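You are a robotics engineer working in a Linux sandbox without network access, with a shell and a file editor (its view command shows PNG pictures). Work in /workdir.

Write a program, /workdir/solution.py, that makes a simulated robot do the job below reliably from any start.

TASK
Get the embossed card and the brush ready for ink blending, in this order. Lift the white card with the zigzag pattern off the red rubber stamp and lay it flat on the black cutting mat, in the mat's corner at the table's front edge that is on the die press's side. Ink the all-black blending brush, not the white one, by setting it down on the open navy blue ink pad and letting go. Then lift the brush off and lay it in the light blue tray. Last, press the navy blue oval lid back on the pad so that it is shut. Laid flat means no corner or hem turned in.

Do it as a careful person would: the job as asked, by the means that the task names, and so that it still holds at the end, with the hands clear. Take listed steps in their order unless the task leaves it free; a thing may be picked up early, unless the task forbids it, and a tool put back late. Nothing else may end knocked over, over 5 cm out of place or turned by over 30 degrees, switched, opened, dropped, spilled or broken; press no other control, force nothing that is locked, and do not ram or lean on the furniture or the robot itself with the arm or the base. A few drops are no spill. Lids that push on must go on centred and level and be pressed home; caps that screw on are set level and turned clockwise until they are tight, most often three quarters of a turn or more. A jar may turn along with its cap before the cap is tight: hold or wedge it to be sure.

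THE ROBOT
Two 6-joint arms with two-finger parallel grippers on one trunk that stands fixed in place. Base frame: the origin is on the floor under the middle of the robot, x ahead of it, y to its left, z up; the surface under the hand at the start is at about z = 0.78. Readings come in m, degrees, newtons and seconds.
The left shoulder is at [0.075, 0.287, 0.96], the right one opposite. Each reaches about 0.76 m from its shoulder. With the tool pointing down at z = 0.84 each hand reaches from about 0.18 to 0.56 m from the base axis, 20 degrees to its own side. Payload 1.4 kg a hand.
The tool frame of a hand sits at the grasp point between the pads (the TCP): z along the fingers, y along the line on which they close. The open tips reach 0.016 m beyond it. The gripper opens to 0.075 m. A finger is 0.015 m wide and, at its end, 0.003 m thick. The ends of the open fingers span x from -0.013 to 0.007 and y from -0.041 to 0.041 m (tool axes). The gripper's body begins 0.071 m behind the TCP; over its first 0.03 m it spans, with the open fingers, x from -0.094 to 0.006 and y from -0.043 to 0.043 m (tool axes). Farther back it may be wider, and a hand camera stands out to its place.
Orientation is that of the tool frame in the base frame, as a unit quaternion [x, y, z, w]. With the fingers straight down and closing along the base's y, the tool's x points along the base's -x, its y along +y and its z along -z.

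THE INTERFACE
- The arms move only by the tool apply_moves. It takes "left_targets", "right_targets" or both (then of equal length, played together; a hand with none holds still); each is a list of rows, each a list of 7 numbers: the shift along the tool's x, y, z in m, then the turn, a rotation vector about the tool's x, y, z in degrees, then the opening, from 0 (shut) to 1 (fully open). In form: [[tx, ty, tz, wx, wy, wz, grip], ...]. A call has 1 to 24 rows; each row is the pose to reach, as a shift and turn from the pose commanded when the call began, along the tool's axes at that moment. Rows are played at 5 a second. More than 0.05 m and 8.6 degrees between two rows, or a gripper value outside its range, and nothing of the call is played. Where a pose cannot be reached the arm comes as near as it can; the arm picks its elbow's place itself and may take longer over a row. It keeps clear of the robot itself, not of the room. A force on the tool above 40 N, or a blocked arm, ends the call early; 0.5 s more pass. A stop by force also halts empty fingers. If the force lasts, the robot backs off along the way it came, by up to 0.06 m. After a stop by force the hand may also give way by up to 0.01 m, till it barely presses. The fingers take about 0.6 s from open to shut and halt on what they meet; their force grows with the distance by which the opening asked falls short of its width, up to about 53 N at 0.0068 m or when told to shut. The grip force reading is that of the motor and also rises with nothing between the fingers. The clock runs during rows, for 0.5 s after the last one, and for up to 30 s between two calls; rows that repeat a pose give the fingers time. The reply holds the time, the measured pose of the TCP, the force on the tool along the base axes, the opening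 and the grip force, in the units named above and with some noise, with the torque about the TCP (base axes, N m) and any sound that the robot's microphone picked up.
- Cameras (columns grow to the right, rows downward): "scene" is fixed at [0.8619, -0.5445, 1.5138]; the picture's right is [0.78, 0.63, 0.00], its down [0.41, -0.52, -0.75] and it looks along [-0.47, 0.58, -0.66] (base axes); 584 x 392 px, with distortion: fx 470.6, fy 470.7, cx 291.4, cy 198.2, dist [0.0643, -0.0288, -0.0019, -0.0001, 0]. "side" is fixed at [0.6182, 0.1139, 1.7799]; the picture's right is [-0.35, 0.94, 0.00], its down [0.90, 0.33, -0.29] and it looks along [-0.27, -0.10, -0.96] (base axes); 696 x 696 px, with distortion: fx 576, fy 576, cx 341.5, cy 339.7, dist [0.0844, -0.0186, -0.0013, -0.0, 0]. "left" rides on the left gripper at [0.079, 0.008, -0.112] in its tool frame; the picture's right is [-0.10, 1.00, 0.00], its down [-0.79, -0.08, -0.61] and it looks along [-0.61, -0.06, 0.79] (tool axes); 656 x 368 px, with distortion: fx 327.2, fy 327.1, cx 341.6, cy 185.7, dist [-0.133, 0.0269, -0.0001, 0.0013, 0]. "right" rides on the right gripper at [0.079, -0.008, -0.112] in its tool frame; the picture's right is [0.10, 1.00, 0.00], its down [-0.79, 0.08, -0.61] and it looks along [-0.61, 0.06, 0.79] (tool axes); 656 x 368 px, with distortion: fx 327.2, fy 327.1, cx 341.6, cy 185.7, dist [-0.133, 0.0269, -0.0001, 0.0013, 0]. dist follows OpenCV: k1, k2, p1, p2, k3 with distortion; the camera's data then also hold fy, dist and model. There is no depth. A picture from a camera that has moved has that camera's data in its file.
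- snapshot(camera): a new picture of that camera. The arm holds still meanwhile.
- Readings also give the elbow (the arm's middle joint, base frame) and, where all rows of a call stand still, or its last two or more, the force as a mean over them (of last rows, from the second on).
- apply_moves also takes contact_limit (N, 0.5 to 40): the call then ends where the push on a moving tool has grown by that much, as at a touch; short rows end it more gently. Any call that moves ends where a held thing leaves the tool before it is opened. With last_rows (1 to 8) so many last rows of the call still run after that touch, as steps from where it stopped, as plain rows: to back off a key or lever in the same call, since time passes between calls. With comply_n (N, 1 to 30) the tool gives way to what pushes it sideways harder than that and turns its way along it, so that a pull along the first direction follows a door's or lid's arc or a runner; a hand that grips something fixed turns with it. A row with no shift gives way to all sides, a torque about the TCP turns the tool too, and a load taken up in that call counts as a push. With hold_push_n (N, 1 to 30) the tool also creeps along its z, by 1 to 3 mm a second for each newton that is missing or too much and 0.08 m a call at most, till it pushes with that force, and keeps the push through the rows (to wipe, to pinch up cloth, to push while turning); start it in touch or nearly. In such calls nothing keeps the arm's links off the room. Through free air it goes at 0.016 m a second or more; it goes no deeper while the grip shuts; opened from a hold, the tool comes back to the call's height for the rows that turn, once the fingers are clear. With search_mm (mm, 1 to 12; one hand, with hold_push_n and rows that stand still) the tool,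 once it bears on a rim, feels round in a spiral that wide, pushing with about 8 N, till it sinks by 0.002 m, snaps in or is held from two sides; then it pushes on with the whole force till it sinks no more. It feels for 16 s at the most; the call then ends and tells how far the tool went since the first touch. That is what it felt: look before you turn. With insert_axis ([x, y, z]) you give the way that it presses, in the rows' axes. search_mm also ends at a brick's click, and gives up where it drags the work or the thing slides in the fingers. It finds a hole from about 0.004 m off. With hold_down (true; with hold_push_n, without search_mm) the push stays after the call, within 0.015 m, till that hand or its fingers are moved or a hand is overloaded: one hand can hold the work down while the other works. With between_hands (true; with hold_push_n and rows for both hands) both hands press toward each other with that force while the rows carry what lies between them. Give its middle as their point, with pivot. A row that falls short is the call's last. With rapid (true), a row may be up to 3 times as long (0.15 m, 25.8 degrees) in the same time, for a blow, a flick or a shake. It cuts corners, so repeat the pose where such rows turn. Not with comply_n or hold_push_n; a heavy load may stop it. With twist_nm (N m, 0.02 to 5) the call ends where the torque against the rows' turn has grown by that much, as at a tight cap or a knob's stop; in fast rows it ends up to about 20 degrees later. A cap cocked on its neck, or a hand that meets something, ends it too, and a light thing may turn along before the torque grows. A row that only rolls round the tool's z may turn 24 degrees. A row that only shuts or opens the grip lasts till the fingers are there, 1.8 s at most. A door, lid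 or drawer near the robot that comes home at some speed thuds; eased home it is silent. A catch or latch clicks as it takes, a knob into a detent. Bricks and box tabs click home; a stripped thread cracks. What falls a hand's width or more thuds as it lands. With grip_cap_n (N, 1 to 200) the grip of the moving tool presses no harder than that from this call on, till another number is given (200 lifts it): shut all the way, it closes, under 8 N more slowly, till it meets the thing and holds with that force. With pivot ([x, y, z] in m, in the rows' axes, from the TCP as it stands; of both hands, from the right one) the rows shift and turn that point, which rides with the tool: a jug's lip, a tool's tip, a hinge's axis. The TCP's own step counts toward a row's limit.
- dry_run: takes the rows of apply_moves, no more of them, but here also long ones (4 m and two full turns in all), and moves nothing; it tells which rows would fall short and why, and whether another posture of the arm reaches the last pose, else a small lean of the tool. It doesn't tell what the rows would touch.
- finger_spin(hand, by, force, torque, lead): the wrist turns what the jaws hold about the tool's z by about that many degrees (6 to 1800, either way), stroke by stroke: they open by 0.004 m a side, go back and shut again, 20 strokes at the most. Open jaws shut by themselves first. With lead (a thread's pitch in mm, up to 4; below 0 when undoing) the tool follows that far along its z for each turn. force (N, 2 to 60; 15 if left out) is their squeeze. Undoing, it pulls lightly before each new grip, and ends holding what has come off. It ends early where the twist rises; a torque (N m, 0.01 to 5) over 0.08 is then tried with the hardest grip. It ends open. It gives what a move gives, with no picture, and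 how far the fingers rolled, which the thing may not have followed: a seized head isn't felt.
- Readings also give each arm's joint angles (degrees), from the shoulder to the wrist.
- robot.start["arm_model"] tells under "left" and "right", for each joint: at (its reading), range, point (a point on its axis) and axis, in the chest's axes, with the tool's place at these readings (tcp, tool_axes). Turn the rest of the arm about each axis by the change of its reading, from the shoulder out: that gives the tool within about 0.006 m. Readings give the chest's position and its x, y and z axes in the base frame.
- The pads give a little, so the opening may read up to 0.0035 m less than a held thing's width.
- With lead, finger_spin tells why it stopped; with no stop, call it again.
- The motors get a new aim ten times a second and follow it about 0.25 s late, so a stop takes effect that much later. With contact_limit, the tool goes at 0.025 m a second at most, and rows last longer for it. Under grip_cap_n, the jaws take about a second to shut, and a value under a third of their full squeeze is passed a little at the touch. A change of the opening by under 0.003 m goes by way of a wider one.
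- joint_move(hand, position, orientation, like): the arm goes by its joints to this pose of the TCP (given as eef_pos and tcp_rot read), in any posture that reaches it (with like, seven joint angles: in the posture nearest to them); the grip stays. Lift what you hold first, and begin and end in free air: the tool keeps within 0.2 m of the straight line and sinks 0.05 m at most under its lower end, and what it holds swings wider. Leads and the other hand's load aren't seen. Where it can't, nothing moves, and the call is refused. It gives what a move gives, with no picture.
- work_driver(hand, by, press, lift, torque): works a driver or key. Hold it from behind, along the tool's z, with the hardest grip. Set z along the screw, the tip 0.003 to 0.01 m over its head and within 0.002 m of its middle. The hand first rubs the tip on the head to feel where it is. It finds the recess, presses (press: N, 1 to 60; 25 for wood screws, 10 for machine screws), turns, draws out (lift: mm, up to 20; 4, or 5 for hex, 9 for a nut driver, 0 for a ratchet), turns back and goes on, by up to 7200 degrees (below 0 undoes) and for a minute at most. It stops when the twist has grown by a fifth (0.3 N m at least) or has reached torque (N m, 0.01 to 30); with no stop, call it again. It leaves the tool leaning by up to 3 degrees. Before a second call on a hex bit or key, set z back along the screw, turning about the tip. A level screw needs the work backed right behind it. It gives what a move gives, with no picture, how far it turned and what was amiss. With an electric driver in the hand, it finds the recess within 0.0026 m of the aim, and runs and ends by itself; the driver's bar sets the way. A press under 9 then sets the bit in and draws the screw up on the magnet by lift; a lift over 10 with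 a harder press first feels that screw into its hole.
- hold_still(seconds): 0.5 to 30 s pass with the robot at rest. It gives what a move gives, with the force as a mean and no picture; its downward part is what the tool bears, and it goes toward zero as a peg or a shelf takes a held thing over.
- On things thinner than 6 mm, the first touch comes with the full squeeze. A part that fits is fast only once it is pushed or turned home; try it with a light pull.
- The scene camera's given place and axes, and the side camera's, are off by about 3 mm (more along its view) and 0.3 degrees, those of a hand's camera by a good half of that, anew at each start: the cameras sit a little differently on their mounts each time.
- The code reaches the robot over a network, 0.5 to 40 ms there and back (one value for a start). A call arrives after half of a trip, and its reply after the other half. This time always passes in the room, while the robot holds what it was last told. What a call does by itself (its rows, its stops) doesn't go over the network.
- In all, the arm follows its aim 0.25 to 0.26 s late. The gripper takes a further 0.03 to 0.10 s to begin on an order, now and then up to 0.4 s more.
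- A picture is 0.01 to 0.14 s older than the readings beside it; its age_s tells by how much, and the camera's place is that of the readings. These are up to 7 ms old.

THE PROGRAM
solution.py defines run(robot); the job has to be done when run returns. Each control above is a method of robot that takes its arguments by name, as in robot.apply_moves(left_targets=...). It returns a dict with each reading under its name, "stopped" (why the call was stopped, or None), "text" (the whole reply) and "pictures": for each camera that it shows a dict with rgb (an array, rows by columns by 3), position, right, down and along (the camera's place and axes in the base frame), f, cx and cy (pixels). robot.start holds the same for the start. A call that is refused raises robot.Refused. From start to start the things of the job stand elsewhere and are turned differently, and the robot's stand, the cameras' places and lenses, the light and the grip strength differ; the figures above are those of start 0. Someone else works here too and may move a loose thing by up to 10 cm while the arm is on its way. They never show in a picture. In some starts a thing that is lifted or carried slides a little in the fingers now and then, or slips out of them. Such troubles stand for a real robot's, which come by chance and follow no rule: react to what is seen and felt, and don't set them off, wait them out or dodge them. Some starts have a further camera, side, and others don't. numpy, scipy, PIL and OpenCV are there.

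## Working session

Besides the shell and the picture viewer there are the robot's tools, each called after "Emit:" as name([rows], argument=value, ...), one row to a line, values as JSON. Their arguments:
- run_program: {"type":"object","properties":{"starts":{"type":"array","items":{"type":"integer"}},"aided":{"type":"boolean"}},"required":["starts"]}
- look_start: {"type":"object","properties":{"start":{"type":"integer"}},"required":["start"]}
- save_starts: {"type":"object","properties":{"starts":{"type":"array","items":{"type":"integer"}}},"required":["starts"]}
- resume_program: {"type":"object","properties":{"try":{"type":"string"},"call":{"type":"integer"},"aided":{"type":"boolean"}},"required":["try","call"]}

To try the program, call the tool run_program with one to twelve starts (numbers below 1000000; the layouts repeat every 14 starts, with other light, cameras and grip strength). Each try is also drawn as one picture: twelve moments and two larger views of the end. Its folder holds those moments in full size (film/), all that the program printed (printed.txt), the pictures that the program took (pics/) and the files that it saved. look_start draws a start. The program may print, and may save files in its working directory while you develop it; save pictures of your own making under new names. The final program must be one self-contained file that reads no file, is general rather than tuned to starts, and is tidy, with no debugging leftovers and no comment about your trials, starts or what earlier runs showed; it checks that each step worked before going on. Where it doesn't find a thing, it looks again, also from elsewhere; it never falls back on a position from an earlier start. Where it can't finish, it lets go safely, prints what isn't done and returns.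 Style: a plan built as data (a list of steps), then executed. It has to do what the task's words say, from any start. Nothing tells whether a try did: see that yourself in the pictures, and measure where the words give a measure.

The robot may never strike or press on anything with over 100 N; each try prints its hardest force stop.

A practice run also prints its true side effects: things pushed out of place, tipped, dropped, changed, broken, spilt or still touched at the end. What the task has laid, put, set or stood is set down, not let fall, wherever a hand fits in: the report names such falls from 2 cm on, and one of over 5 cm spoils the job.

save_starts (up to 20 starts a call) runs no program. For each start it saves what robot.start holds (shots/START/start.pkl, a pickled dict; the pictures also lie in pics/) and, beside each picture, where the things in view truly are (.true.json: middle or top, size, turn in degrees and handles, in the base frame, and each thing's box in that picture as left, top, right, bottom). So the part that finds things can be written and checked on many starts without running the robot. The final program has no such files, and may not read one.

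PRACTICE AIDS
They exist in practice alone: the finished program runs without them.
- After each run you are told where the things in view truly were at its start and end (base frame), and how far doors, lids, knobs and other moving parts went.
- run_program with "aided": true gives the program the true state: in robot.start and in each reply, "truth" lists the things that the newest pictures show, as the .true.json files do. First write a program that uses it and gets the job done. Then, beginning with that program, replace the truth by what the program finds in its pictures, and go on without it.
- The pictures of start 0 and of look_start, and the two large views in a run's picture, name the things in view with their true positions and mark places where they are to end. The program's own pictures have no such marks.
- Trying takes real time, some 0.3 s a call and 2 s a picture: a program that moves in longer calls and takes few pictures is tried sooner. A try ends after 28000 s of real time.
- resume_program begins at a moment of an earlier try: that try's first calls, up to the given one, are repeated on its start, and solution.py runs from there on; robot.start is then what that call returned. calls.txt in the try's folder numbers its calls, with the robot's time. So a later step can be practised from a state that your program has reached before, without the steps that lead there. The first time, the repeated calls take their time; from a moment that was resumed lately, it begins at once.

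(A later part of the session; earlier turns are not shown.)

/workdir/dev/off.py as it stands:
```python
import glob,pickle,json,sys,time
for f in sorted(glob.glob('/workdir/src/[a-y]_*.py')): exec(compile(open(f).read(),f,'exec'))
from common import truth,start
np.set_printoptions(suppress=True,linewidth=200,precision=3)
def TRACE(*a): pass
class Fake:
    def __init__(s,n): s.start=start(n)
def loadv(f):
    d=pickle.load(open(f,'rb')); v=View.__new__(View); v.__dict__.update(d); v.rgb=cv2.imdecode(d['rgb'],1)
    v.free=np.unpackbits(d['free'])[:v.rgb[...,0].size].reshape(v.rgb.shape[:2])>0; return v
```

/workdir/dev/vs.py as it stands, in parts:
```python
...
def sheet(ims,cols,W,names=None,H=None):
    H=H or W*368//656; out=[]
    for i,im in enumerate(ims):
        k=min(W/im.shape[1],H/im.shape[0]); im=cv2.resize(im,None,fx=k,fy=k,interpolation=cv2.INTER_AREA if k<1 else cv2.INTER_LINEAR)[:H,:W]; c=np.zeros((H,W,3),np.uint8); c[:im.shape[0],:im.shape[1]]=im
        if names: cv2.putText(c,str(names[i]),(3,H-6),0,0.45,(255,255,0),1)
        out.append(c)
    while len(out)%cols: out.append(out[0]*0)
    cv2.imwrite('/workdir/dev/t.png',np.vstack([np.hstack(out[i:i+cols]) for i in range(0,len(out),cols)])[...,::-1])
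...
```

```bash
cd /workdir; cat src/a_head.py | head -45; cat src/d_arm.py src/f_card.py
```

```text
"""Lay the card in the mat's corner, ink the black brush, put it in the tray, shut the ink pad.

The fixed cameras give the rough layout. Each arm measures its own reading error against the
cutting mat's grid, and every grasp and placement is aimed and checked with the hand's camera.
Lengths are in metres and angles in radians, in the base frame, unless a name says otherwise.
"""
from collections import defaultdict
from dataclasses import dataclass, replace
from functools import cached_property, lru_cache, partial
from itertools import chain, combinations, islice, product
from operator import itemgetter
from typing import Callable, NamedTuple

import cv2
import numpy as np
from scipy import ndimage
from scipy.optimize import least_squares
from scipy.spatial.transform import Rotation

DEG = np.pi / 180

TABLE_Z = 0.78
MAT_Z = TABLE_Z + 0.002
MAT_SIZE = (0.470, 0.622)
GRID_PITCH = 0.0127
STAND_FRONT, STAND_TOP = 0.15, 0.893    # the slab that the robot's arms stand on

TRAVEL_Z = TABLE_Z + 0.115              # of the TCP, over everything on the table
FULL_OPENING = 0.075
TIP = 0.016                             # how far the fingertips reach beyond the TCP
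DOWN = np.diag([-1.0, 1.0, -1.0])       # fingers down, closing along the base's y


class StepFailed(Exception):
    """This attempt at a step did not work; the step may be tried again."""


class NoGrasp(StepFailed):
    """As a thing lies now, no arm can take it to its place."""


class TargetUnseen(StepFailed):
    """With a thing in hand, the place where it is to go is not to be seen."""


# ---------------------------------------------------------------------------- arms

JOINTS = [0, 1, 3, 4, 5, 6]                             # the listed joints that really turn
LINK_MASSES = np.array([1.2, 0.9, 0.45, 0.4, 0.6])      # rough, for the sag under gravity
USUAL_SAG = np.array([0, 0.06, 0.06, 0.5, 0.3, 0.1]) * DEG
FRICTION_LAG = np.array([0.33, 0.7, 0.3, 0.18, 0.27, 0.27]) * DEG
FREE_PLAY = 0.16 * DEG      # either way, of the first joint; weight takes up that of the others

# The unknowns of an arm's reading error, and how large each is expected to be.
OFFSET, SAG, DRIFT, MOUNT, GRID = (slice(0, 6), slice(6, 12), slice(12, 15), slice(15, 18),
                                   slice(18, 21))
ERROR_SIZE = np.r_[np.array([0.4, 0.6, 0.6, 4, 4, 4]) * DEG,
                   np.array([0.01, 0.05, 0.1, 0.2, 0.3, 0.2]) * DEG,
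                   [0.003] * 3, [0.0015] * 3, 0.02, 0.02, 0.5 * DEG]


def hand_solids(opening):
    """The gripper as convex solids in the tool frame: body, finger carriages and fingers."""
    half = opening / 2
    solids = [box((-0.094, 0.006), (-0.046, 0.046), (-0.062, -0.09))]
    for s in (-1, 1):
        solids.append(box((-0.08, 0.005), (-s * 0.04, s * (half + 0.022)), (-0.056, -0.07)))
        solids.append(np.vstack([box((-0.005, 0.005), (s * half, s * (half + 0.003)), (TIP,)),
                                 box((-0.075, 0.005), (s * half, s * (half + 0.023)),
                                     (-0.048, -0.07))]))
    return solids


@lru_cache
def hand_points(opening):
    """Points all over the gripper and its camera, in the tool frame."""
    solids = hand_solids(opening) + [box((0.06, 0.11), (-0.025, 0.025), (-0.14, -0.099))]
    return np.vstack([np.linspace(a, b, 7) for solid in solids for a, b in combinations(solid, 2)])


def slanted(heading, slope, roll):
    """Tool axes with the fingers pointing along a heading and this far below the level."""
    return rot_z(heading) @ rot([0, slope - np.pi / 2, 0]) @ DOWN @ rot_z(roll)


class Arm:
    """One arm. Goals are true poses; the reading error is taken out on the way to the motors."""

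    def __init__(self, body, side):
        self.body, self.side = body, side
        start = body.robot.start
        model = start["arm_model"][side]
        chest = pose(np.array(start["chest axes"]).T, start["chest position"])
        axes = np.array(model["axis"])[JOINTS] @ chest[:3, :3].T
        self.axes = axes / np.linalg.norm(axes, axis=1, keepdims=True)
        self.pivots = apply(chest, np.array(model["point"])[JOINTS])
        self.home = np.array(model["at"])[JOINTS] * DEG
        self.limits = np.array(model["range"])[JOINTS].T * DEG + [[3 * DEG], [-3 * DEG]]
        self.limits[0, 2] = 24 * DEG        # keeps the elbow bent
        tool_axes = Rotation.from_matrix(np.array(model["tool_axes"]).T).as_matrix()
        self.home_tool = chest @ pose(tool_axes, model["tcp"])
        self.shoulder = self.pivots[0]
        self.outward = np.sign(self.shoulder[1])
        self.mount = None
        self.error = np.zeros(len(ERROR_SIZE))
        self.sightings = []
        self.command = self.read_pose()
        self.swivel = self.motors()[0]      # the first joint's angle, which trails its motor's
        self.lead = np.zeros(6)
        self.stopped = False
        self.barred = []                    # commands that the robot could not follow
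        self.opening = self.reading("width")
        self.taken_at = None                # where it took what it holds, and with which opening

    # ---- kinematics

    def chain(self, q):
        """The tool's pose, the joints' axes and a point on each axis at joint angles q."""
        T, axes, pivots = np.eye(4), [], []
        for axis, pivot, angle in zip(self.axes, self.pivots, q - self.home):
            axes.append(T[:3, :3] @ axis)
            pivots.append(apply(T, pivot))
            turn = rot(axis * angle)
            T = T @ pose(turn, pivot - turn @ pivot)
        return T @ self.home_tool, np.array(axes), np.array(pivots)

    def bent(self, q, error):
        """The angles that the joints truly have when the motors read q."""
        tool, axes, pivots = self.chain(q)
        centres = np.vstack([(pivots[1:5] + pivots[2:6]) / 2, apply(tool, [-0.035, 0, -0.09])])
        borne = np.triu(np.ones((6, 5)), -1) * LINK_MASSES
        moment = borne @ centres - borne.sum(1, keepdims=True) * pivots
        torque = 9.81 * (axes[:, 1] * moment[:, 0] - axes[:, 0] * moment[:, 1])
        return q + error[OFFSET] + (USUAL_SAG + error[SAG]) * torque

    def drift(self, error):
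        """The shift that keeps the fingertips within millimetres of their first reading."""
        astray = self.chain(self.bent(self.home, error))[0][:3, 3] - self.home_tool[:3, 3]
        return shift(*(error[DRIFT] - astray))

    def solve(self, goal, q=None):
        """The motor angles that bring the tool truly to a pose, or None if it is out of reach."""
        goal = inverse(self.drift(self.error)) @ goal
        if q is None:
            heading = self.heading(goal[:3, 3])
            q = np.array([heading * self.axes[0, 2], 0.6, 1.5, 0.8, np.pi / 2, 0])
            tool, axes, _ = self.chain(q)
            q[5] = difference(goal, tool)[3:] @ axes[5]
        sizes = [np.inf] * 4
        for _ in range(25):
            tool, axes, pivots = self.chain(self.bent(q, self.error))
            miss = difference(goal, tool) * [1, 1, 1, 0.2, 0.2, 0.2]
            sizes.append(np.linalg.norm(miss))
            if sizes[-1] < 5e-5:
                return q
            if sizes[-1] > 0.9 * sizes[-4]:
                break
            slope = np.vstack([np.cross(axes, tool[:3, 3] - pivots).T, 0.2 * axes.T])
            step = np.linalg.solve(slope.T @ slope + 1e-5 * np.eye(6), slope.T @ miss)
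            q = np.clip(q + step * min(1, 0.5 / np.abs(step).max()), *self.limits)
        return None

    def reaches(self, *goals, margin=0.0, opening=FULL_OPENING):
        """Whether it can take all these poses, clear of the robot and of its joints' limits."""
        return all(q is not None and self.is_clear(q, margin, opening)
                   for q in map(self.solve, goals))

    def is_clear(self, q, margin, opening):
        command = self.chain(q)[0]
        hand = apply(command, hand_points(opening)).T
        room = 0.025 + 0.15 * margin
        gaps = (np.abs(difference(command, T)) / np.repeat([0.02, 7 * DEG], 3) for T in self.barred)
        return ((np.abs(q - self.limits) >= margin * np.array([1, 1, 3, 1, 1, 1])).all()
                and ((hand[0] > STAND_FRONT + room) | (hand[2] > STAND_TOP)).all()
                and self.distance(hand).min() > 0.03 + room
                and all(gap.max() > 1 for gap in gaps))

    def heading(self, point):
        return np.arctan2(point[1] - self.shoulder[1], point[0] - self.shoulder[0])

    def distance(self, point):
        return np.hypot(point[1] - self.shoulder[1], point[0] - self.shoulder[0])

    # ---- readings

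    def reading(self, name):
        return self.body.readings[f"{self.side}_{name}"]

    def read_pose(self):
        turn = Rotation.from_quat(self.reading("tcp_rot")).as_matrix()
        return pose(turn, self.reading("eef_pos"))

    def motors(self):
        """The motor angles, sharpened with the finer reading of the tool's place."""
        q = np.array(self.reading("joint angles"))[JOINTS] * DEG
        tool, axes, pivots = self.chain(q)
        slope = np.cross(axes, tool[:3, 3] - pivots).T
        return q + np.linalg.pinv(slope, 0.02) @ (self.reading("eef_pos") - tool[:3, 3])

    def joints(self):
        """The motor angles less the free play."""
        q = self.motors()
        self.swivel = np.clip(self.swivel, q[0] - FREE_PLAY, q[0] + FREE_PLAY)
        return np.r_[self.swivel, q[1:]]

    def tool(self, q=None):
        """The best estimate of the tool's true pose, now or at motor angles q."""
        q = self.joints() if q is None else q
        return self.drift(self.error) @ self.chain(self.bent(q, self.error))[0]

    def balls(self):
        """The arm as a chain of (centre, radius) balls."""
        tool, _, p = self.chain(self.bent(self.joints(), self.error))
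        hand = apply(tool, [[-0.044, 0, -0.08], [-0.044, -0.03, -0.06], [-0.044, 0.03, -0.06],
                            [-0.03, -0.04, -0.04], [0, -0.04, 0], [-0.03, 0.04, -0.04],
                            [0, 0.04, 0], [-0.03, 0, -0.13], [0.085, 0, -0.12], [0, 0, 0]])
        links = [(p[0] - [0, 0, 0.05], p[1], 0.07), (p[1], p[2], 0.065), (p[2], p[3], 0.075),
                 (p[3], p[4], 0.06), (p[3], hand[0], 0.055), (hand[1], hand[2], 0.06),
                 (hand[3], hand[4], 0.025), (hand[5], hand[6], 0.025), (hand[7], hand[8], 0.025),
                 (hand[0], hand[9], 0.025)]
        return [(centre, radius) for a, b, radius in links for centre in np.linspace(a, b, 10)]

    # ---- seeing

    def look(self, mat=None):
        """A picture from the hand; if it shows the mat's grid, the error model learns from it."""
        view = View(self.body.robot.snapshot(camera=self.side)["pictures"][self.side])
        if self.mount is None:
            self.mount = inverse(self.chain(self.motors())[0]) @ view.pose
        view.pose = self.tool() @ self.camera()
        view.hide([apply(self.tool(), s) for s in hand_solids(self.reading("width"))],
                  self.body.other(self).balls(), margin=5)
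        sighting = None if mat is None else locate_on_grid(view, mat)
        if sighting:
            self.learn(self.joints(), mat, *sighting)
            view.pose = self.tool() @ self.camera()
        return view

    def camera(self):
        """The camera's pose in the tool frame."""
        return shift(*self.error[MOUNT]) @ self.mount

    def learn(self, q, mat, camera, covariance):
        """Refit the reading error to all sightings of the grid so far."""
        play = np.diag(np.r_[0.0008, 0.0008, 0.0005, [0.15 * DEG] * 3] ** 2)
        self.sightings.append((q, camera, np.linalg.inv(np.linalg.cholesky(covariance + play))))

        def misses(error):
            to_grid = flat(*error[GRID][:2], 0, error[GRID][2]) @ inverse(mat) @ self.drift(error)
            mount = shift(*error[MOUNT]) @ self.mount
            return np.array([
                difference(to_grid @ self.chain(self.bent(angles, error))[0] @ mount, seen)
                for angles, seen, _ in self.sightings])

        def residuals(error, squares):
            miss = misses(error)
            miss[:, :2] = 0 if squares is None else miss[:, :2] - squares
            scaled = np.concatenate([s[2] @ m for s, m in zip(self.sightings, miss)])
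            return np.r_[scaled / (1 + (scaled / 3) ** 2) ** 0.25, error / ERROR_SIZE]

        refit = partial(least_squares, residuals, x_scale=ERROR_SIZE)
        error = self.error.copy()
        if len(self.sightings) <= 3:
            error = refit(error, args=(None,), max_nfev=12).x
            phase = np.angle(np.exp(2j * np.pi * misses(error)[:, :2] / GRID_PITCH).sum(0))
            error[GRID][:2] -= phase * GRID_PITCH / (2 * np.pi)
        squares = np.round(misses(error)[:, :2] / GRID_PITCH) * GRID_PITCH
        self.error = refit(error, args=(squares,), max_nfev=8).x

    # ---- moving

    def play(self, commands, **options):
        """Send poses, as the motors read them, with the present opening."""
        for first in range(0, len(commands), 24):
            part = commands[first:first + 24]
            steps = [inverse(self.command) @ T for T in part]
            grip = float(np.clip(self.opening / FULL_OPENING, 0, 1))
            rows = [[*S[:3, 3].tolist(), *(rotvec(S[:3, :3]) / DEG).tolist(), grip] for S in steps]
            reply = self.body.note(self.body.robot.apply_moves(**{f"{self.side}_targets": rows},
                                                               **options))
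            self.command = part[-1]
            fell_short = "out of reach" in reply["text"]
            if fell_short:
                self.barred.append(self.command)
            if fell_short or reply["stopped"]:
                self.command, self.lead, self.stopped = self.read_pose(), np.zeros(6), True
                why = reply["stopped"] or "out of reach"
                raise StepFailed(f"the {self.side} arm did not get there ({why})")

    def aim(self, goal):
        q = self.solve(goal, self.joints())
        q = self.solve(goal) if q is None else q
        if q is None:
            raise StepFailed(f"the {self.side} arm cannot reach {np.round(goal[:3, 3], 3)}")
        return q

    def line_to(self, command, pace, least=1):
        step = difference(command, self.command)
        count = max(least, np.linalg.norm(step[:3]) / pace, np.linalg.norm(step[3:]) / (4 * pace))
        count = int(np.ceil(count))
        return [between(self.command, command, (i + 1) / count) for i in range(count)]

    def move(self, *goals, pace=0.02):
        """Go in straight lines, without minding the few millimetres that friction leaves."""
        for goal in goals:
            self.lead = np.zeros(6)
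            self.play(self.line_to(self.chain(self.aim(goal))[0], pace))

    def swing(self, goal, pace=0.03):
        """Go a long way joint by joint, changing height evenly."""
        start, end = self.joints(), self.aim(goal)
        path = [self.chain(q)[0] for q in np.linspace(start, end, 61)]
        for T, z in zip(path, np.linspace(path[0][2, 3], path[-1][2, 3], 61)):
< truncated lines 314-373 >
...n (0, 0.02, 0.04, 0.07, -0.03)]
        return next((T for T in lifted if self.solve(T) is not None), None)

    def rise(self):
        lacking = TRAVEL_Z - self.tool()[2, 3]
        if lacking > 0.015:
            goal = self.above(self.tool())
            if goal is None:
                self.play(self.line_to(shift(z=lacking) @ self.command, 0.02))
            else:
                self.move(goal)

    def travel(self, goal):
        """Go to a pose with the empty hand, over everything on the table."""
        way = difference(goal, self.tool())
        if np.hypot(*way[:2]) > 0.02 or np.linalg.norm(way[3:]) > 15 * DEG:
            self.rise()
            overhead = self.above(goal)
            self.swing(goal if overhead is None else overhead)
            if overhead is None or np.allclose(overhead, goal):
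                return
        self.move(goal)

    def park(self):
        """Draw the hand aside, out of the cameras' and the other arm's way."""
        turn = rot_z(self.outward * 55 * DEG)
        goal = pose(turn @ DOWN, np.r_[self.shoulder[:2], TABLE_Z + 0.19] + turn @ [0.2, 0, 0])
        if apart(goal, self.tool()) > 0.03:
            self.travel(goal)

    def release(self, opening):
        """Open the fingers and draw them back along their own length."""
        self.taken_at = None
        self.grip(opening)
        start = self.tool()
        for back in (0.012, 0.035):
            if self.solve(start @ shift(z=-back), self.joints()) is not None:
                self.settle(start @ shift(z=-back), tries=1)

    def put_back(self):
        """Set what is held down where it was taken; if the way there is barred, let go low down."""
        place, opening = self.taken_at
        try:
            self.move(shift(z=place[2, 3] + 0.035 - self.tool()[2, 3]) @ self.tool())
            self.swing(shift(z=0.035) @ place, pace=0.015)
            self.settle(place, tries=3)
        finally:
            self.release(opening)

    def recover(self):
        """After a mishap: let go of what is held, get clear and take up a known command again."""
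        if self.taken_at and self.grip(0) > 0.0003:
            self.put_back()
        elif self.tool()[2, 3] < TRAVEL_Z - 0.03:
            if self.opening == 0:
                self.grip(self.reading("width") + 0.012)
            self.play(self.line_to(self.read_pose() @ shift(z=-0.03), 0.01))
        self.taken_at = None
        self.rise()
        if self.stopped:
            here = self.read_pose()
            self.body.note(self.body.robot.joint_move(
                hand=self.side, position=self.reading("eef_pos"),
                orientation=self.reading("tcp_rot"), like=self.reading("joint angles")))
            self.command, self.stopped = here, False


class Body:
    """The robot: its newest readings, its two arms and its fixed cameras."""

    def __init__(self, robot):
        self.robot = robot
        self.readings = dict(robot.start)
        self.heard_snap = False
        self.arms = [Arm(self, "left"), Arm(self, "right")]
        self.cameras = [name for name in ("side", "scene") if name in robot.start["pictures"]]

    def note(self, reply):
        self.readings.update(reply)
        sounds = " ".join(line for line in reply["text"].splitlines() if line.startswith("heard"))
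        self.heard_snap |= "snap" in sounds or "click" in sounds
        return reply

    def other(self, arm):
        return self.arms[arm is self.arms[0]]

    def nearest(self, T):
        return min(self.arms, key=lambda arm: arm.distance(T[:3, 3]))

    def overview(self):
        views = [View(self.robot.snapshot(camera=name)["pictures"][name]) for name in self.cameras]
        for view in views:
            view.hide(balls=[ball for arm in self.arms for ball in arm.balls()])
        return views


# ---------------------------------------------------------------------------- the card

CARD_MARGIN = 0.032         # from the mat's two edges
SCOOP_OPENING, SCOOP_SLOPE, SCOOP_DEPTH = 0.03, 24 * DEG, 0.013
RUN_UP = 0.03               # over which the finger is brought to its height before the card's edge
LOOSE_OPENING = 0.005       # lets the card tilt between the fingers, so that it is not creased
SLIDING_OPENING = 0.045
PINCH_TURN = 2.0            # how far the closing finger turns the card, per metre off its centre
LAYING_SLOPE, LAYING_HEIGHT = 35 * DEG, 0.025
CARD_CORNERS = box(*(np.outer(CARD_SIZE, (-0.5, 0.5))), (0,))


def card_goal(bench):
    x, y = (np.array(MAT_SIZE) - CARD_SIZE[::-1]) / 2 - CARD_MARGIN
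    return bench.places[MAT] @ flat(-x, bench.press_side * y, MAT_Z - TABLE_Z, np.pi / 2)


def on_stamp(bench, points):
    """How far inside the stamp's outline these points lie."""
    return STAMP_SIZE / 2 - np.abs(apply(inverse(bench.places[STAMP]), points)[..., :2]).max(-1)


def sideways(lip, roll, slope, opening, ahead=0.0, z=MAT_Z):
    """The hand on its side, pointing along the lip's x, its lower fingertip there at height z."""
    turn = slanted(yaw_of(lip), slope, roll)
    tip = [0, -np.sign(turn[2, 1]) * (opening / 2 + 0.003), TIP]
    return pose(turn, np.r_[apply(lip, [ahead, 0, 0])[:2], z] - turn @ tip)


@dataclass
class Scoop:
    pull: np.ndarray        # the shift that makes the card overhang the stamp enough
    lip: np.ndarray         # where and which way a finger goes under it, in the card's frame
    roll: float
    goal: np.ndarray        # the card's pose as laid
    felt: float = 0.0       # how much higher than reckoned the lower fingertip finds things

    def hand(self, lip, opening, ahead, z, slope=SCOOP_SLOPE):
        return sideways(lip, self.roll, slope, opening, ahead, z + self.felt)


def ways_to_scoop(toward):
    """Lips beside the corner that lies toward this way of the card's frame, the best first.

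    Each comes with the side that the hand lies on and how far askew the card would be laid.
    """
    end, edge = np.where(toward > 0, 1, -1)
    x, y = CARD_SIZE / 2
    lips = [(0, flat(end * (x - 0.028), edge * y, 0, -edge * np.pi / 2)),
            (60, flat(end * x, edge * (y - 0.028), 0, (end + 1) * np.pi / 2))]
    ways = [(cost + abs(skew) - 20 * side + 1.5 * abs(askew),
             lip @ pose(rot_z(skew * DEG)), side, askew * DEG)
            for cost, lip in lips for skew in (0, 10, -10, 20, -20, 30, -30)
            for side in (1, -1) for askew in (0, 10, -10, 25, -25, 50, -50, 90)]
    return [way[1:] for way in sorted(ways, key=itemgetter(0))]


def plan_scoop(bench, arm):
    card, corner = bench.places[CARD], card_goal(bench)
    toward = np.r_[(corner - card)[:2, 3] / apart(corner, card), 0]
    hand = hand_points(SCOOP_OPENING)
    for lip, side, askew in ways_to_scoop(toward @ card[:3, :2]):
        roll = side * bench.press_side * np.pi / 2
        under = sideways(card @ lip, roll, SCOOP_SLOPE, SCOOP_OPENING, SCOOP_DEPTH)
        low = apply(under, hand)
        low = low[low[:, 2] < STAMP_Z + 0.003]
        pulls = (by * toward for by in np.arange(0, 0.2, 0.004))
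        pull = next((p for p in pulls if on_stamp(bench, low + p).max() < -0.007), None)
        if pull is None or on_stamp(bench, card[:3, 3] + pull) < 0.005:
            continue
        goal = corner @ pose(rot_z(askew))
        if (goal @ lip)[:2, 0] @ (goal[:2, 3] - arm.shoulder[:2]) < 0:
            goal = goal @ pose(rot_z(np.pi))
        before = sideways(card @ lip, roll, SCOOP_SLOPE, SCOOP_OPENING, -RUN_UP)
        laid = sideways(goal @ lip, roll, LAYING_SLOPE, 0, z=MAT_Z + LAYING_HEIGHT)
        if arm.reaches(shift(*pull) @ under, shift(*pull) @ before, laid, laid @ shift(z=-0.035),
                       margin=DEG):
            TRACE('scoop plan', pull.round(3), round(yaw_of(lip) / DEG), side, askew / DEG)
            return Scoop(pull, lip, roll, goal)
    return None


def stroke(arm, start, end):
    """Put the fingertips down on a thing, draw it along and lift them off."""
    press = shift(z=arm.touch_down(start) - 0.0035)
    way = difference(end, start)
    count = int(max(np.hypot(*way[:2]) / 0.0125, abs(way[5]) / (6 * DEG))) + 1
    for i in range(1, count + 1):
        arm.settle(press @ between(start, end, i / count), tries=1)
    arm.move(shift(z=0.04) @ end, pace=0.01)


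def pull_card(bench, arm, pull):
    """Draw the card along with one fingertip, set down ahead of its middle so that it trails."""
    card = bench.resting(CARD, bench.places[CARD])
    for ahead, slope, margin in product((0.026, 0.042), (40, 33, 27), (4, 0)):
        touch = card[:3, 3] + ahead * pull / np.linalg.norm(pull)
        lip, roll = flat(*touch, arm.heading(touch)), bench.press_side * np.pi / 2
        start = sideways(lip, roll, slope * DEG, 0.02, z=card[2, 3] + 0.001)
        if arm.reaches(start, shift(z=0.03) @ start, shift(*pull) @ start, margin=margin * DEG):
            arm.opening, bench.places[CARD] = 0.02, shift(*pull) @ card
            return stroke(arm, start, shift(*pull) @ start)
    raise StepFailed("the card is out of reach")


def slide(bench, arm, thing, goal):
    """Shift and turn a flat thing toward a pose under two fingertips. Gives whether it could."""
    here = bench.resting(thing, bench.places[thing])
    goal = flat(*goal[:2, 3], here[2, 3], yaw_of(goal))
    turn = np.clip(wrap(yaw_of(goal) - yaw_of(here), np.pi), -40 * DEG, 40 * DEG)
    heading = arm.heading((here + goal)[:3, 3] / 2)
    touch = [0, 0, np.vstack(thing.solids)[:, 2].max()]
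    for facing, slope in product((heading, heading / 2, 0), (85, 75, 65, 57, 50, 100)):
        axes = [slanted(facing + part * turn, slope * DEG, 0) for part in (-0.5, 0.5)]
        start, end = (pose(a, apply(T, touch) - a @ [0.005, 0, TIP])
                      for a, T in zip(axes, (here, goal)))
        if arm.reaches(start, end, shift(z=0.04) @ start, shift(z=0.04) @ end,
                       margin=2 * DEG, opening=SLIDING_OPENING):
            arm.opening = SLIDING_OPENING
            bench.places[thing] = flat(*goal[:3, 3], yaw_of(here) + turn)
            stroke(arm, start, end)
            return True
    return False


def look_at_card(bench, arm):
    bench.find(STAMP)
    bench.measure(bench.inspect(arm, CARD), STAMP)


def feel_height(bench, arm, scoop):
    """Touch the card where the stamp bears it, with the hand turned as it is for scooping."""
    lip = bench.places[CARD] @ scoop.lip
    spots = apply(bench.places[CARD], box(*np.outer(CARD_SIZE, np.linspace(-0.35, 0.35, 9)), (0,)))
    borne = [flat(*spot, yaw_of(lip)) for spot in spots[on_stamp(bench, spots) > 0.012]]
    for spot in sorted(borne, key=partial(apart, lip)):
        touch = scoop.hand(spot, SCOOP_OPENING, 0, STAMP_Z + 0.001)
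        if arm.reaches(shift(z=-0.012) @ touch, shift(z=0.03) @ touch):
            scoop.felt = arm.touch_down(touch)
            arm.move(shift(z=0.03) @ touch, pace=0.01)
            return


def scoop_card(bench, arm, scoop):
    """Slip the lower finger under the card's overhang, without dragging the mat, and pinch it."""
    def hand(ahead, height, opening=SCOOP_OPENING):
        return scoop.hand(bench.places[CARD] @ scoop.lip, opening, ahead, MAT_Z + height)

    arm.opening = SCOOP_OPENING
    feel_height(bench, arm, scoop)
    arm.travel(hand(-0.015, 0.05))
    off = bench.measure(arm.look(), CARD)
    if off is not None and off > 0.012:
        raise StepFailed("the card has been moved")
    arm.settle(hand(-RUN_UP, 0.007), 0.0015, tries=2)
    run = np.linspace(0.005 - RUN_UP, SCOOP_DEPTH, 9)
    heights = np.interp(run, (-RUN_UP, -0.01, 0.005), (0.005, 0.0017, 0.0008))
    arm.glide(list(map(hand, run, heights)))
    arm.grip(LOOSE_OPENING, grip_cap_n=200)
    arm.settle(hand(SCOOP_DEPTH + 0.009, 0.037, LOOSE_OPENING), tries=1)
    TRACE('loose', ERR(CARD, bench.places[CARD], arm))
    width = arm.grip(0)
    TRACE('card width', width, ERR(CARD, bench.places[CARD], arm))
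    if width < 0.0004:
        arm.release(SCOOP_OPENING)
        raise StepFailed("the fingers closed on nothing")
    arm.taken_at = hand(SCOOP_DEPTH, 0.003), SCOOP_OPENING


def lay_card(bench, arm, scoop):
    """Carry the pinched card low over the mat, set its far edge down, then the near one."""
    start = bench.places[CARD] @ scoop.lip
    end = scoop.goal @ scoop.lip @ pose(rot_z(-PINCH_TURN * inverse(scoop.lip)[1, 3]))
    hang = apply(inverse(scoop.lip), CARD_CORNERS)[:, 0].max() * np.sin(SCOOP_SLOPE)

    def hand(lip, slope=SCOOP_SLOPE, z=STAMP_Z + hang + 0.012):
        return scoop.hand(lip, 0, SCOOP_DEPTH, z, slope)

    arm.settle(hand(start), 0.004, tries=2)
    TRACE('lifted', ERR(CARD, bench.places[CARD], arm))
    halfway = pose(between(start, end, 0.75)[:3, :3], between(start, end, 0.3)[:3, 3])
    arm.move(hand(halfway), hand(end), pace=0.012)
    bench.places[CARD] = scoop.goal
    TRACE('over', ERR(CARD, scoop.goal, arm))
    arm.settle(hand(end, z=MAT_Z + hang - 0.005), 0.002, tries=2)
    arm.grip(LOOSE_OPENING)
    arm.settle(hand(end, LAYING_SLOPE, MAT_Z + LAYING_HEIGHT), 0.002, tries=3)
    TRACE('down', ERR(CARD, scoop.goal, arm))
    for opening in (0.012, 0.026):
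        arm.grip(opening)
        TRACE('open', ERR(CARD, scoop.goal, arm))
    arm.release(0.04)


def move_card(bench):
    """Lift the card off the stamp into the corner. One that is off the stamp is left to be slid."""
    arm = bench.body.nearest(card_goal(bench))
    for _ in range(5):
        look_at_card(bench, arm)
        if on_stamp(bench, bench.places[CARD][:3, 3]) < 0:
            return
        scoop = plan_scoop(bench, arm)
        if scoop is None:
            way = (card_goal(bench) - bench.places[CARD])[:2, 3]
            pull_card(bench, arm, np.r_[0.03 * way / np.linalg.norm(way), 0])
        elif scoop.pull.any():
            pull_card(bench, arm, scoop.pull * (1 + 0.009 / np.linalg.norm(scoop.pull)))
        else:
            scoop_card(bench, arm, scoop)
            return lay_card(bench, arm, scoop)
    raise StepFailed("the card does not come to overhang the stamp")


def square_card(bench):
    """Check that the card lies flat in the corner, and slide it there if it does not."""
    arm = bench.body.nearest(card_goal(bench))
    for _ in range(6):
        view = bench.inspect(arm, CARD)
        mat, matched, *_ = fit([view], MAT, bench.places[MAT], (24, 10, 4), (*ON_LEVEL[:5], 0.006))
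        TRACE('mat', matched, ERR(MAT, mat))
        if matched > 0.5:
            bench.places[MAT] = mat
        goal = card_goal(bench)
        corners = apply(inverse(goal) @ bench.places[CARD], CARD_CORNERS)
        TRACE('card beyond', (np.abs(corners[:, :2]) - CARD_SIZE / 2).max())
        if (np.abs(corners[:, :2]) < CARD_SIZE / 2 + 0.014).all():
            return
        if not slide(bench, arm, CARD, goal):
            way = (goal - bench.places[CARD])[:2, 3]
            pull_card(bench, arm, np.r_[way * min(1, 0.1 / np.linalg.norm(way)), 0])
    raise StepFailed("the card does not lie in the corner")
```

```bash
cd /workdir/dev; cat > s139.py <<'E'
from vs import *
r='/workdir/runs/044_start139/'
fs=[r+'pics/'+n+'.png' for n in ['036_left','058_left','075_left','109_left']]+[r+'film/'+n+'.png' for n in ['02_31s','03_53s','04_76s','05_100s','06_122s']]
sheet([cv2.imread(f)[...,::-1] for f in fs],3,600,[f[-12:] for f in fs],H=400)
E
python s139.py
```

```text
(no output)
```

View /workdir/dev/t.png

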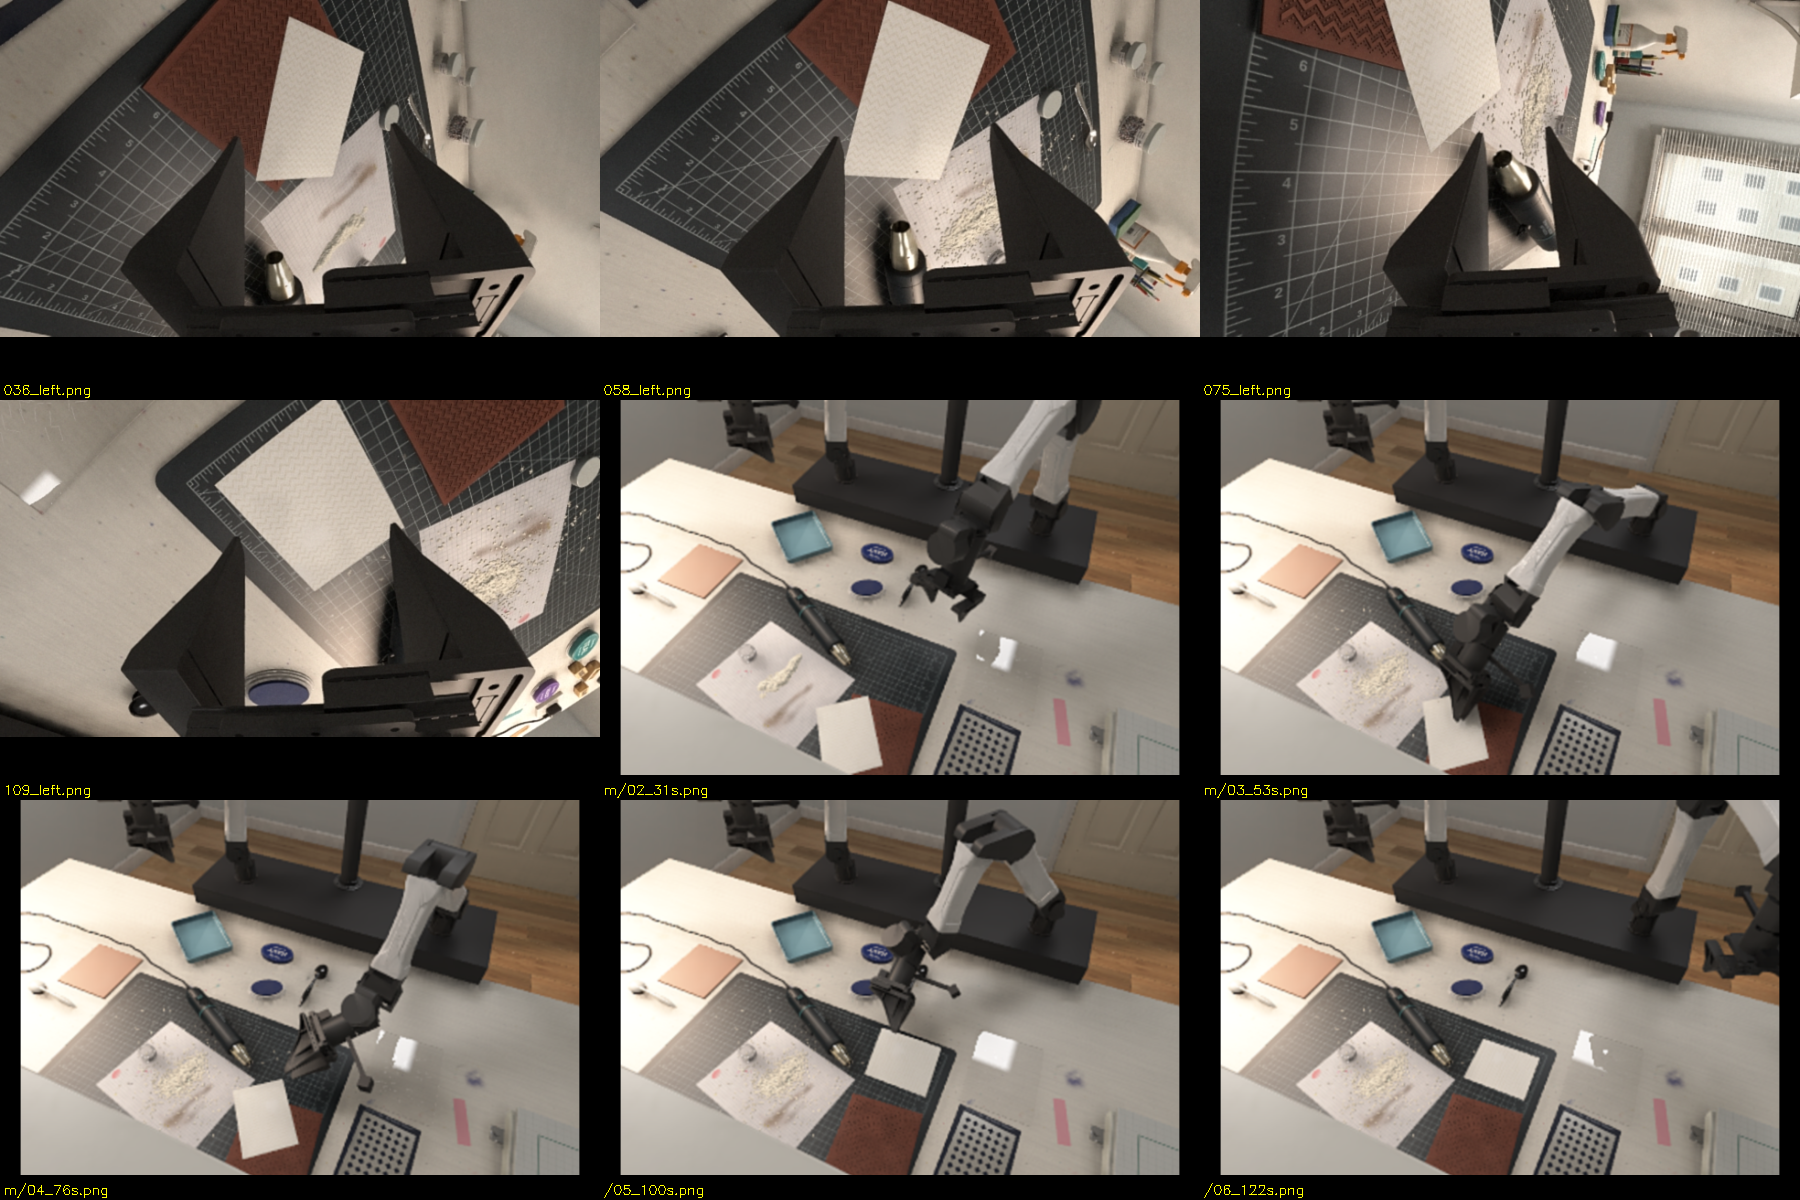

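```bash
cd /workdir; sed -n 837,900p solution.py; cat src/z_dbg.py; ls dev; ls runs | tail -20
```

```text
    def swing(self, goal, pace=0.03):
        """Go a long way joint by joint, changing height evenly."""
        start, end = self.joints(), self.aim(goal)
        path = [self.chain(q)[0] for q in np.linspace(start, end, 61)]
        for T, z in zip(path, np.linspace(path[0][2, 3], path[-1][2, 3], 61)):
            T[2, 3] = max(T[2, 3], z)
        commands, last = [], self.command
        for T, following in zip(path, path[1:]):
            step = difference(following, last)
            if np.linalg.norm(step[:3]) > pace or np.linalg.norm(step[3:]) > 4 * pace:
                commands.append(T)
                last = T
        self.lead = np.zeros(6)
        commands += [path[-1]] * 2
        self.play(self.line_to(commands[0], 0.035) + commands[1:])

    def settle(self, goal, within=0.0007, tries=8):
        """Creep onto a pose: lead each joint by its friction, then trim away what is left."""
        target = self.aim(goal)
        way = np.clip((target - self.joints()) / (0.4 * DEG), -1, 1)
        self.lead = way * FRICTION_LAG + (1 - np.abs(way)) * self.lead
        command, trim = self.chain(target + self.lead)[0], np.zeros(3)
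        most = 0.002 + 0.018 * self.distance(goal[:3, 3])
        sweep = np.cross(self.axes[0], goal[:3, 3] - self.shoulder)
        for _ in range(tries):
            self.play(self.line_to(shift(*trim) @ command, 0.005, least=2))
            miss = (goal - self.tool())[:3, 3]
            if np.hypot(*miss[:2]) < within and abs(miss[2]) < 1.4 * within:
                break
            way = np.clip(miss @ sweep / np.linalg.norm(sweep) / within, -1, 1) ** 3
            slack = way * FREE_PLAY - abs(way) * (self.motors()[0] - self.swivel)
            trim = np.clip(trim + (miss + slack * sweep) * [0.65, 0.65, 1.0], -most, most)
        return miss

    def glide(self, goals):
        """Creep through a row of poses with one lead throughout, trimming only the height."""
        way = self.aim(goals[-1]) - self.aim(goals[0])
        self.lead, trim = np.clip(way / DEG, -1, 1) * FRICTION_LAG, 0.0
        for goal in goals:
            command = self.chain(self.aim(goal) + self.lead)[0]
            self.play(self.line_to(shift(z=trim) @ command, 0.005, least=2))
            trim += 0.7 * (goal - self.tool())[2, 3]

    def touch_down(self, goal):
        """Set the fingertips lightly on a thing. Gives how much higher than reckoned it lies."""
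        self.travel(shift(z=0.03) @ goal)
        self.settle(shift(z=0.012) @ goal, 0.0015, tries=3)
        felt = step = 0.004
        for _ in range(4):
            felt -= step + self.settle(shift(z=felt - step) @ goal, tries=1)[2]
        return felt

    def grip(self, opening, **options):
        self.opening = opening
        self.play([self.command] * 3, **options)
        return self.reading("width")

    def above(self, goal):
        """A pose at travelling height over this one, drawn in as far as the reach demands."""
        inward = -rot_z(self.heading(goal[:3, 3]))[:, 0]
        lifted = [shift(*inward[:2] * by, max(0, TRAVEL_Z - goal[2, 3])) @ goal
                  for by in (0, 0.02, 0.04, 0.07, -0.03)]
        return next((T for T in lifted if self.solve(T) is not None), None)



import pickle, builtins
np.set_printoptions(suppress=True, linewidth=200, precision=4)
_OUT = open('out.txt', 'w')
_N = [0]
def TRACE(*a):
    builtins.print(f'[{_N[0]}]', *a, file=_OUT, flush=True)
class _Spy:
    def __init__(s, r): s._r = r; s.start = r.start; s.Refused = r.Refused; s.truth = {}; s._t(r.start)
    def _t(s, r):
        for t in r.get('truth', []):
            if t['name'] == 'ink pad lid' and abs(t['size'][0] - 0.098) > 0.003: continue
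            if t['name'] in ('blending brush', 'ink pad', 'ink pad lid') and np.hypot(*t['centre'][:2]) > 0.66: continue
            if t['name'] == 'powder tray' and 'top' in t: continue
            s.truth.setdefault(t['name'], {}).update(t)
    def __getattr__(s, n):
        f = getattr(s._r, n)
        def g(**k):
            r = f(**k); _N[0] += 1; s._t(r)
            if n != 'snapshot':
                x = [l for l in r['text'].split('\n') if not l.startswith(('time_s', 'left_', 'right_', 'chest', 'left joints', 'right joints'))]
                if x: TRACE('REPLY', r.get('time_s'), x)
            return r
        return g
def ERR(th, T, arm=None):
    if arm and SPY.truth: arm.look()
    t = SPY.truth.get({BRUSH: 'blending brush', PAD: 'ink pad', LID: 'ink pad lid', TRAY: 'powder tray', CARD: 'zigzag card', MAT: 'cutting mat', STAMP: 'rubber background stamp'}[th])
    s = f'at {T[:3, 3].round(3)} {yaw_of(T) / DEG:.0f}'
    if not t: return s
    if th is CARD:
        c = np.array(t['own_corners']); e = c[3] - c[0] + c[2] - c[1]; G = flat(*c.mean(0) - [0, 0, 0.001], np.arctan2(e[1], e[0])); x = f'z {c[:, 2]}'
    else:
        G = flat(*t['centre'], t['yaw'] * DEG + (th is MAT) * np.pi / 2); T = T @ shift(z=t['size'][2] / 2 - 0.001 * (th is BRUSH)); x = f"tilt {np.arccos(min(1, T[2, 2])) / DEG:.0f}/{t['tilt']}"
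    return f'{s} ERR {((T - G)[:3, 3] * 1000).round(1)} {wrap(yaw_of(T) - yaw_of(G), th.period) / DEG:.1f} {x}'
def _save(v, tag, arm=None):
    d = dict(rgb=v.rgb, focal=v.focal, matrix=v.matrix, dist=v.dist, pose=v.pose, free=np.packbits(v.free), truth={k: dict(t) for k, t in SPY.truth.items()})
    if arm: d.update(tool=arm.tool(), width=arm.reading('width'), error=arm.error, mount=arm.mount)
    d['rgb'] = cv2.imencode('.png', v.rgb)[1]
    pickle.dump(d, open(f'v{_N[0]:03d}_{tag}.pkl', 'wb'))
_look = Arm.look
def _l(self, *a, **k):
    n = len(self.sightings); before = self.tool()
    v = _look(self, *a, **k); _save(v, self.side, self)
    d = difference(self.tool(), before)
    TRACE('look', self.side, self.tool()[:3, 3].round(4), *(('grid', (d[:3] * 1000).round(1), (d[3:] / DEG).round(2), 'off', (self.error[OFFSET] / DEG).round(1), 'mnt', (self.error[MOUNT] * 1000).round(1)) if len(self.sightings) > n else ()))
    return v
Arm.look = _l
_ov = Body.overview
def _o(self):
    vs = _ov(self)
    for v, n in zip(vs, self.cameras): _save(v, n)
    return vs
Body.overview = _o
_run = run
def run(robot):
    global SPY
    SPY = _Spy(robot)
    try:
        _run(SPY)
    except Exception:
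        import traceback; TRACE(traceback.format_exc()); raise
__pycache__
a.txt
b.txt
base.py
brush_items.pkl
chk.py
common.py
data.py
e1.py
e10.py
e11.py
e12.py
e13.py
e14.py
e15.py
e16.py
e17.py
e2.py
e3.py
e4.py
e5.py
e6.py
e7.py
e8.py
e9.py
ed.py
f.py
felt.py
final.py
final_036.py
final_042.py
flut.py
fp.pkl
gl.sh
grid.py
hd.png
hist.py
ink.py
kin.py
lidh.py
lint.py
matshift.py
moves.py
ms2.py
ms3.py
off.py
powder.py
pw.py
pw2.py
r_card.py
r_card2.py
r_feel.py
r_noside.py
r_powder.py
reg.py
rep.sh
s139.py
sc0.png
sc1.png
sd.png
sheet.py
t.png
t1.png
t1.py
t10.py
t11.py
t12.py
t13.py
t14.py
t15.py
t16.py
t17.py
t18.py
t18b.py
t19.py
t2.png
t2.py
t20.py
t21.py
t22.py
t3.py
t30.py
t31.py
t32.py
t33.py
t34.py
t35.py
t36.py
t37.py
t38.py
t39.py
t4.py
t40.py
t41.py
t42.py
t43.py
t44.py
t5.py
t6.py
t7.py
t8.py
t9.py
t_chk.png
t_ink.png
t_pw.png
vis.py
vs.py
x_desc.py
x_drop.py
x_fall.py
x_lid.py
x_play.py
x_probe.py
042_start112
042_start113
042_start114
042_start115
042_start116
042_start117
042_start118
042_start119
042_start120
042_start121
042_start122
042_start123
043_start124
043_start125
043_start126
043_start128
043_start134
043_start136
044_start138
044_start139
```

```bash
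cd /workdir/dev; cat r_powder.py; echo ------; cat r_feel.py; echo -----; cat r_card.py; echo ----; cat r_card2.py; echo ----; cat powder.py; echo; sed -n '/^# ---.*plan/,$p' ../solution.py
```

```text
PLAN = PLAN[:3]
_WATCH = [False]
_play = Arm.play
def _p(self, commands, **o):
    try:
        _play(self, commands, **o)
    finally:
        if _WATCH[0]:
            cam = self.body.cameras[0]
            v = View(self.body.robot.snapshot(camera=cam)["pictures"][cam]); _save(v, cam)
            TRACE('watch', self.tool()[:3, 3].round(4), self.reading('contact_force'), self.reading('width'))
Arm.play = _p
_scoop = scoop_card
def scoop_card(*a):
    _WATCH[0] = True
    _scoop(*a)
------


PLAN = [PLAN[0], PLAN[1], replace(PLAN[2], attempts=1)]
def watch(arm, tag):
    cam = arm.body.cameras[0]
    v = View(arm.body.robot.snapshot(camera=cam)["pictures"][cam]); _save(v, cam)
    TRACE('watch', tag)
def scoop_card(bench, arm, scoop):
    def hand(ahead, height):
        return sideways(bench.places[CARD] @ scoop.lip, scoop.roll, SCOOP_SLOPE, SCOOP_OPENING,
                        ahead, MAT_Z + height)
    arm.opening = SCOOP_OPENING
    lip = bench.places[CARD] @ scoop.lip
    spots = apply(bench.places[CARD], box(*np.outer(CARD_SIZE, np.linspace(-0.35, 0.35, 9)), (0,)))
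    spots = sorted(spots[on_stamp(bench, spots) > 0.012], key=lambda s: np.linalg.norm(s - lip[:3, 3]))
    touches = (sideways(flat(*s, yaw_of(lip)), scoop.roll, SCOOP_SLOPE, SCOOP_OPENING, z=STAMP_Z) for s in spots)
    touch = next((T for T in touches if arm.reaches(T, shift(z=0.03) @ T)), None)
    TRACE('touch', None if touch is None else apart(touch, hand(0, 0)))
    watch(arm, 'before')
    arm.travel(shift(z=0.03) @ touch)
    arm.settle(shift(z=0.012) @ touch, 0.0015, tries=2)
    for z in (0.006, 0.002, -0.002, -0.006):
        miss = arm.settle(shift(z=z) @ touch, tries=1)
        TRACE('CARD', z * 1000, round((z - miss[2]) * 1000, 2), (miss[:2] * 1000).round(1))
    arm.move(shift(z=0.03) @ touch, pace=0.01)
    watch(arm, 'after card feel')
    arm.move(hand(-0.015, 0.05))
    off = bench.measure(arm.look(), CARD)
    TRACE('moved', off)
    arm.settle(hand(-0.012, 0.012), 0.0015, tries=3)
    for z in np.arange(0.008, -0.0085, -0.0015):
        miss = arm.settle(hand(-0.012, z), tries=1)
        TRACE('MAT', round(z * 1000, 1), round((z - miss[2]) * 1000, 2), (miss[:2] * 1000).round(1))
        if miss[2] < -0.0035:
            break
    watch(arm, 'after mat feel')
    arm.move(hand(-0.015, 0.05))
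    raise StepFailed('enough')
-----


def last_look(bench):
    for arm in bench.body.arms: arm.park()
    bench.body.overview()
PLAN = PLAN[:4] + [Step('look', last_look, 1)]
_lay = lay_card
def lay_card(bench, arm, scoop):
    t = SPY.truth.get('zigzag card')
    if t:
        c = apply(inverse(arm.tool()), t['own_corners']); a, b = c[np.argsort(c[:, 2])[:2]]
        TRACE('DEPTH', round((TIP - (a[2] + (b[2] - a[2]) * (0 - a[0]) / (b[0] - a[0]))) * 1000, 1))
    _lay(bench, arm, scoop)
----


def last_look(bench):
    for arm in bench.body.arms: arm.park()
    bench.body.overview()
def mess(bench):
    arm = bench.body.nearest(card_goal(bench))
    TRACE('MESS', slide(bench, arm, CARD, card_goal(bench) @ flat(0.015, 0.02, 0, 0.25)))
PLAN = PLAN[:4] + [Step('look', last_look, 1), Step('mess', mess, 1), PLAN[3], Step('look', last_look, 1)]
----
# powder.py RUN : per start, the first and last scene picture, rectified round the mat
import sys,glob,json,cv2,numpy as np
sys.path.insert(0,'/workdir')
def proj(d,P):
    R=np.array([d['right'],d['down'],d['along']]); q=(P-np.array(d['position']))@R.T
    K=np.array([[d['f'] if 'f' in d else d['fx'],0,d['cx']],[0,d.get('fy',d.get('f')),d['cy']],[0,0,1]])
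    return cv2.projectPoints(q.reshape(-1,3),np.zeros(3),np.zeros(3),K,np.array(d['dist']))[0].reshape(P.shape[:-1]+(2,)).astype(np.float32)
xs=np.linspace(0.78,0.33,180); ys=np.linspace(0.35,-0.35,280)
P=np.stack([*np.meshgrid(xs,ys,indexing='ij'),np.full((180,280),0.783)],-1)
ims=[]
for d in sorted(sum((glob.glob(f'/workdir/runs/{r}*') for r in sys.argv[1:]),[])):
    cam='side' if glob.glob(d+'/pics/*_side.png') else 'scene'
    fs=sorted(glob.glob(d+f'/pics/*_{cam}.png'))
    pair=[]
    for f in (fs[0],fs[-1]):
        m=proj(json.load(open(f[:-4]+'.json')),P)
        pair.append(cv2.remap(cv2.imread(f),m[...,0],m[...,1],cv2.INTER_LINEAR))
    im=np.hstack(pair); cv2.putText(im,d.split('/')[-1],(3,15),0,0.5,(0,0,255),2); ims.append(im)
while len(ims)%3: ims.append(np.zeros_like(ims[0]))
cv2.imwrite('/workdir/dev/t.png',np.vstack([np.hstack(ims[i:i+3]) for i in range(0,len(ims),3)]))

# ---------------------------------------------------------------------------- the plan

@dataclass
class Step:
    """A piece of the job. Its action checks its own result and raises StepFailed if it is amiss."""
    aim: str
    action: Callable
    attempts: int


PLAN = [
    Step("find the cutting mat", find_mat, 2),
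    Step("find the die press's side of the mat", find_press_side, 2),
    Step("lift the card off the stamp and lay it on the mat", move_card, 6),
    Step("have the card lie flat in the mat's corner", square_card, 4),
    Step("set the black brush down on the ink pad", ink_brush, 8),
    Step("lay the brush in the tray", put_brush_away, 8),
    Step("press the lid on the ink pad", shut_pad, 8),
    Step("see that the card still lies in the corner", square_card, 2),
]


def attempt(bench, aim, action, *arguments):
    """Run an action, and tell what went wrong if anything did. Gives whether it worked."""
    try:
        action(*arguments)
    except (StepFailed, bench.body.robot.Refused, np.linalg.LinAlgError, cv2.error) as trouble:
        print(f"Trying to {aim}: {trouble}")
        return False
    return True


def on_both_arms(bench, action):
    for arm in bench.body.arms:
        for _ in range(2):
            if attempt(bench, f"get the {arm.side} hand clear", action, arm):
                break


def carry_out(bench, step):
    for _ in range(step.attempts):
        if attempt(bench, step.aim, step.action, bench):
            return True
        on_both_arms(bench, Arm.recover)
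    return False


def run(robot):
    bench = Bench(robot)
    left_to_do = list(PLAN)
    while left_to_do and carry_out(bench, left_to_do[0]):
        left_to_do.pop(0)
    on_both_arms(bench, Arm.park)
    print("Not done: " + "; ".join(step.aim for step in left_to_do) if left_to_do else "All done.")
```

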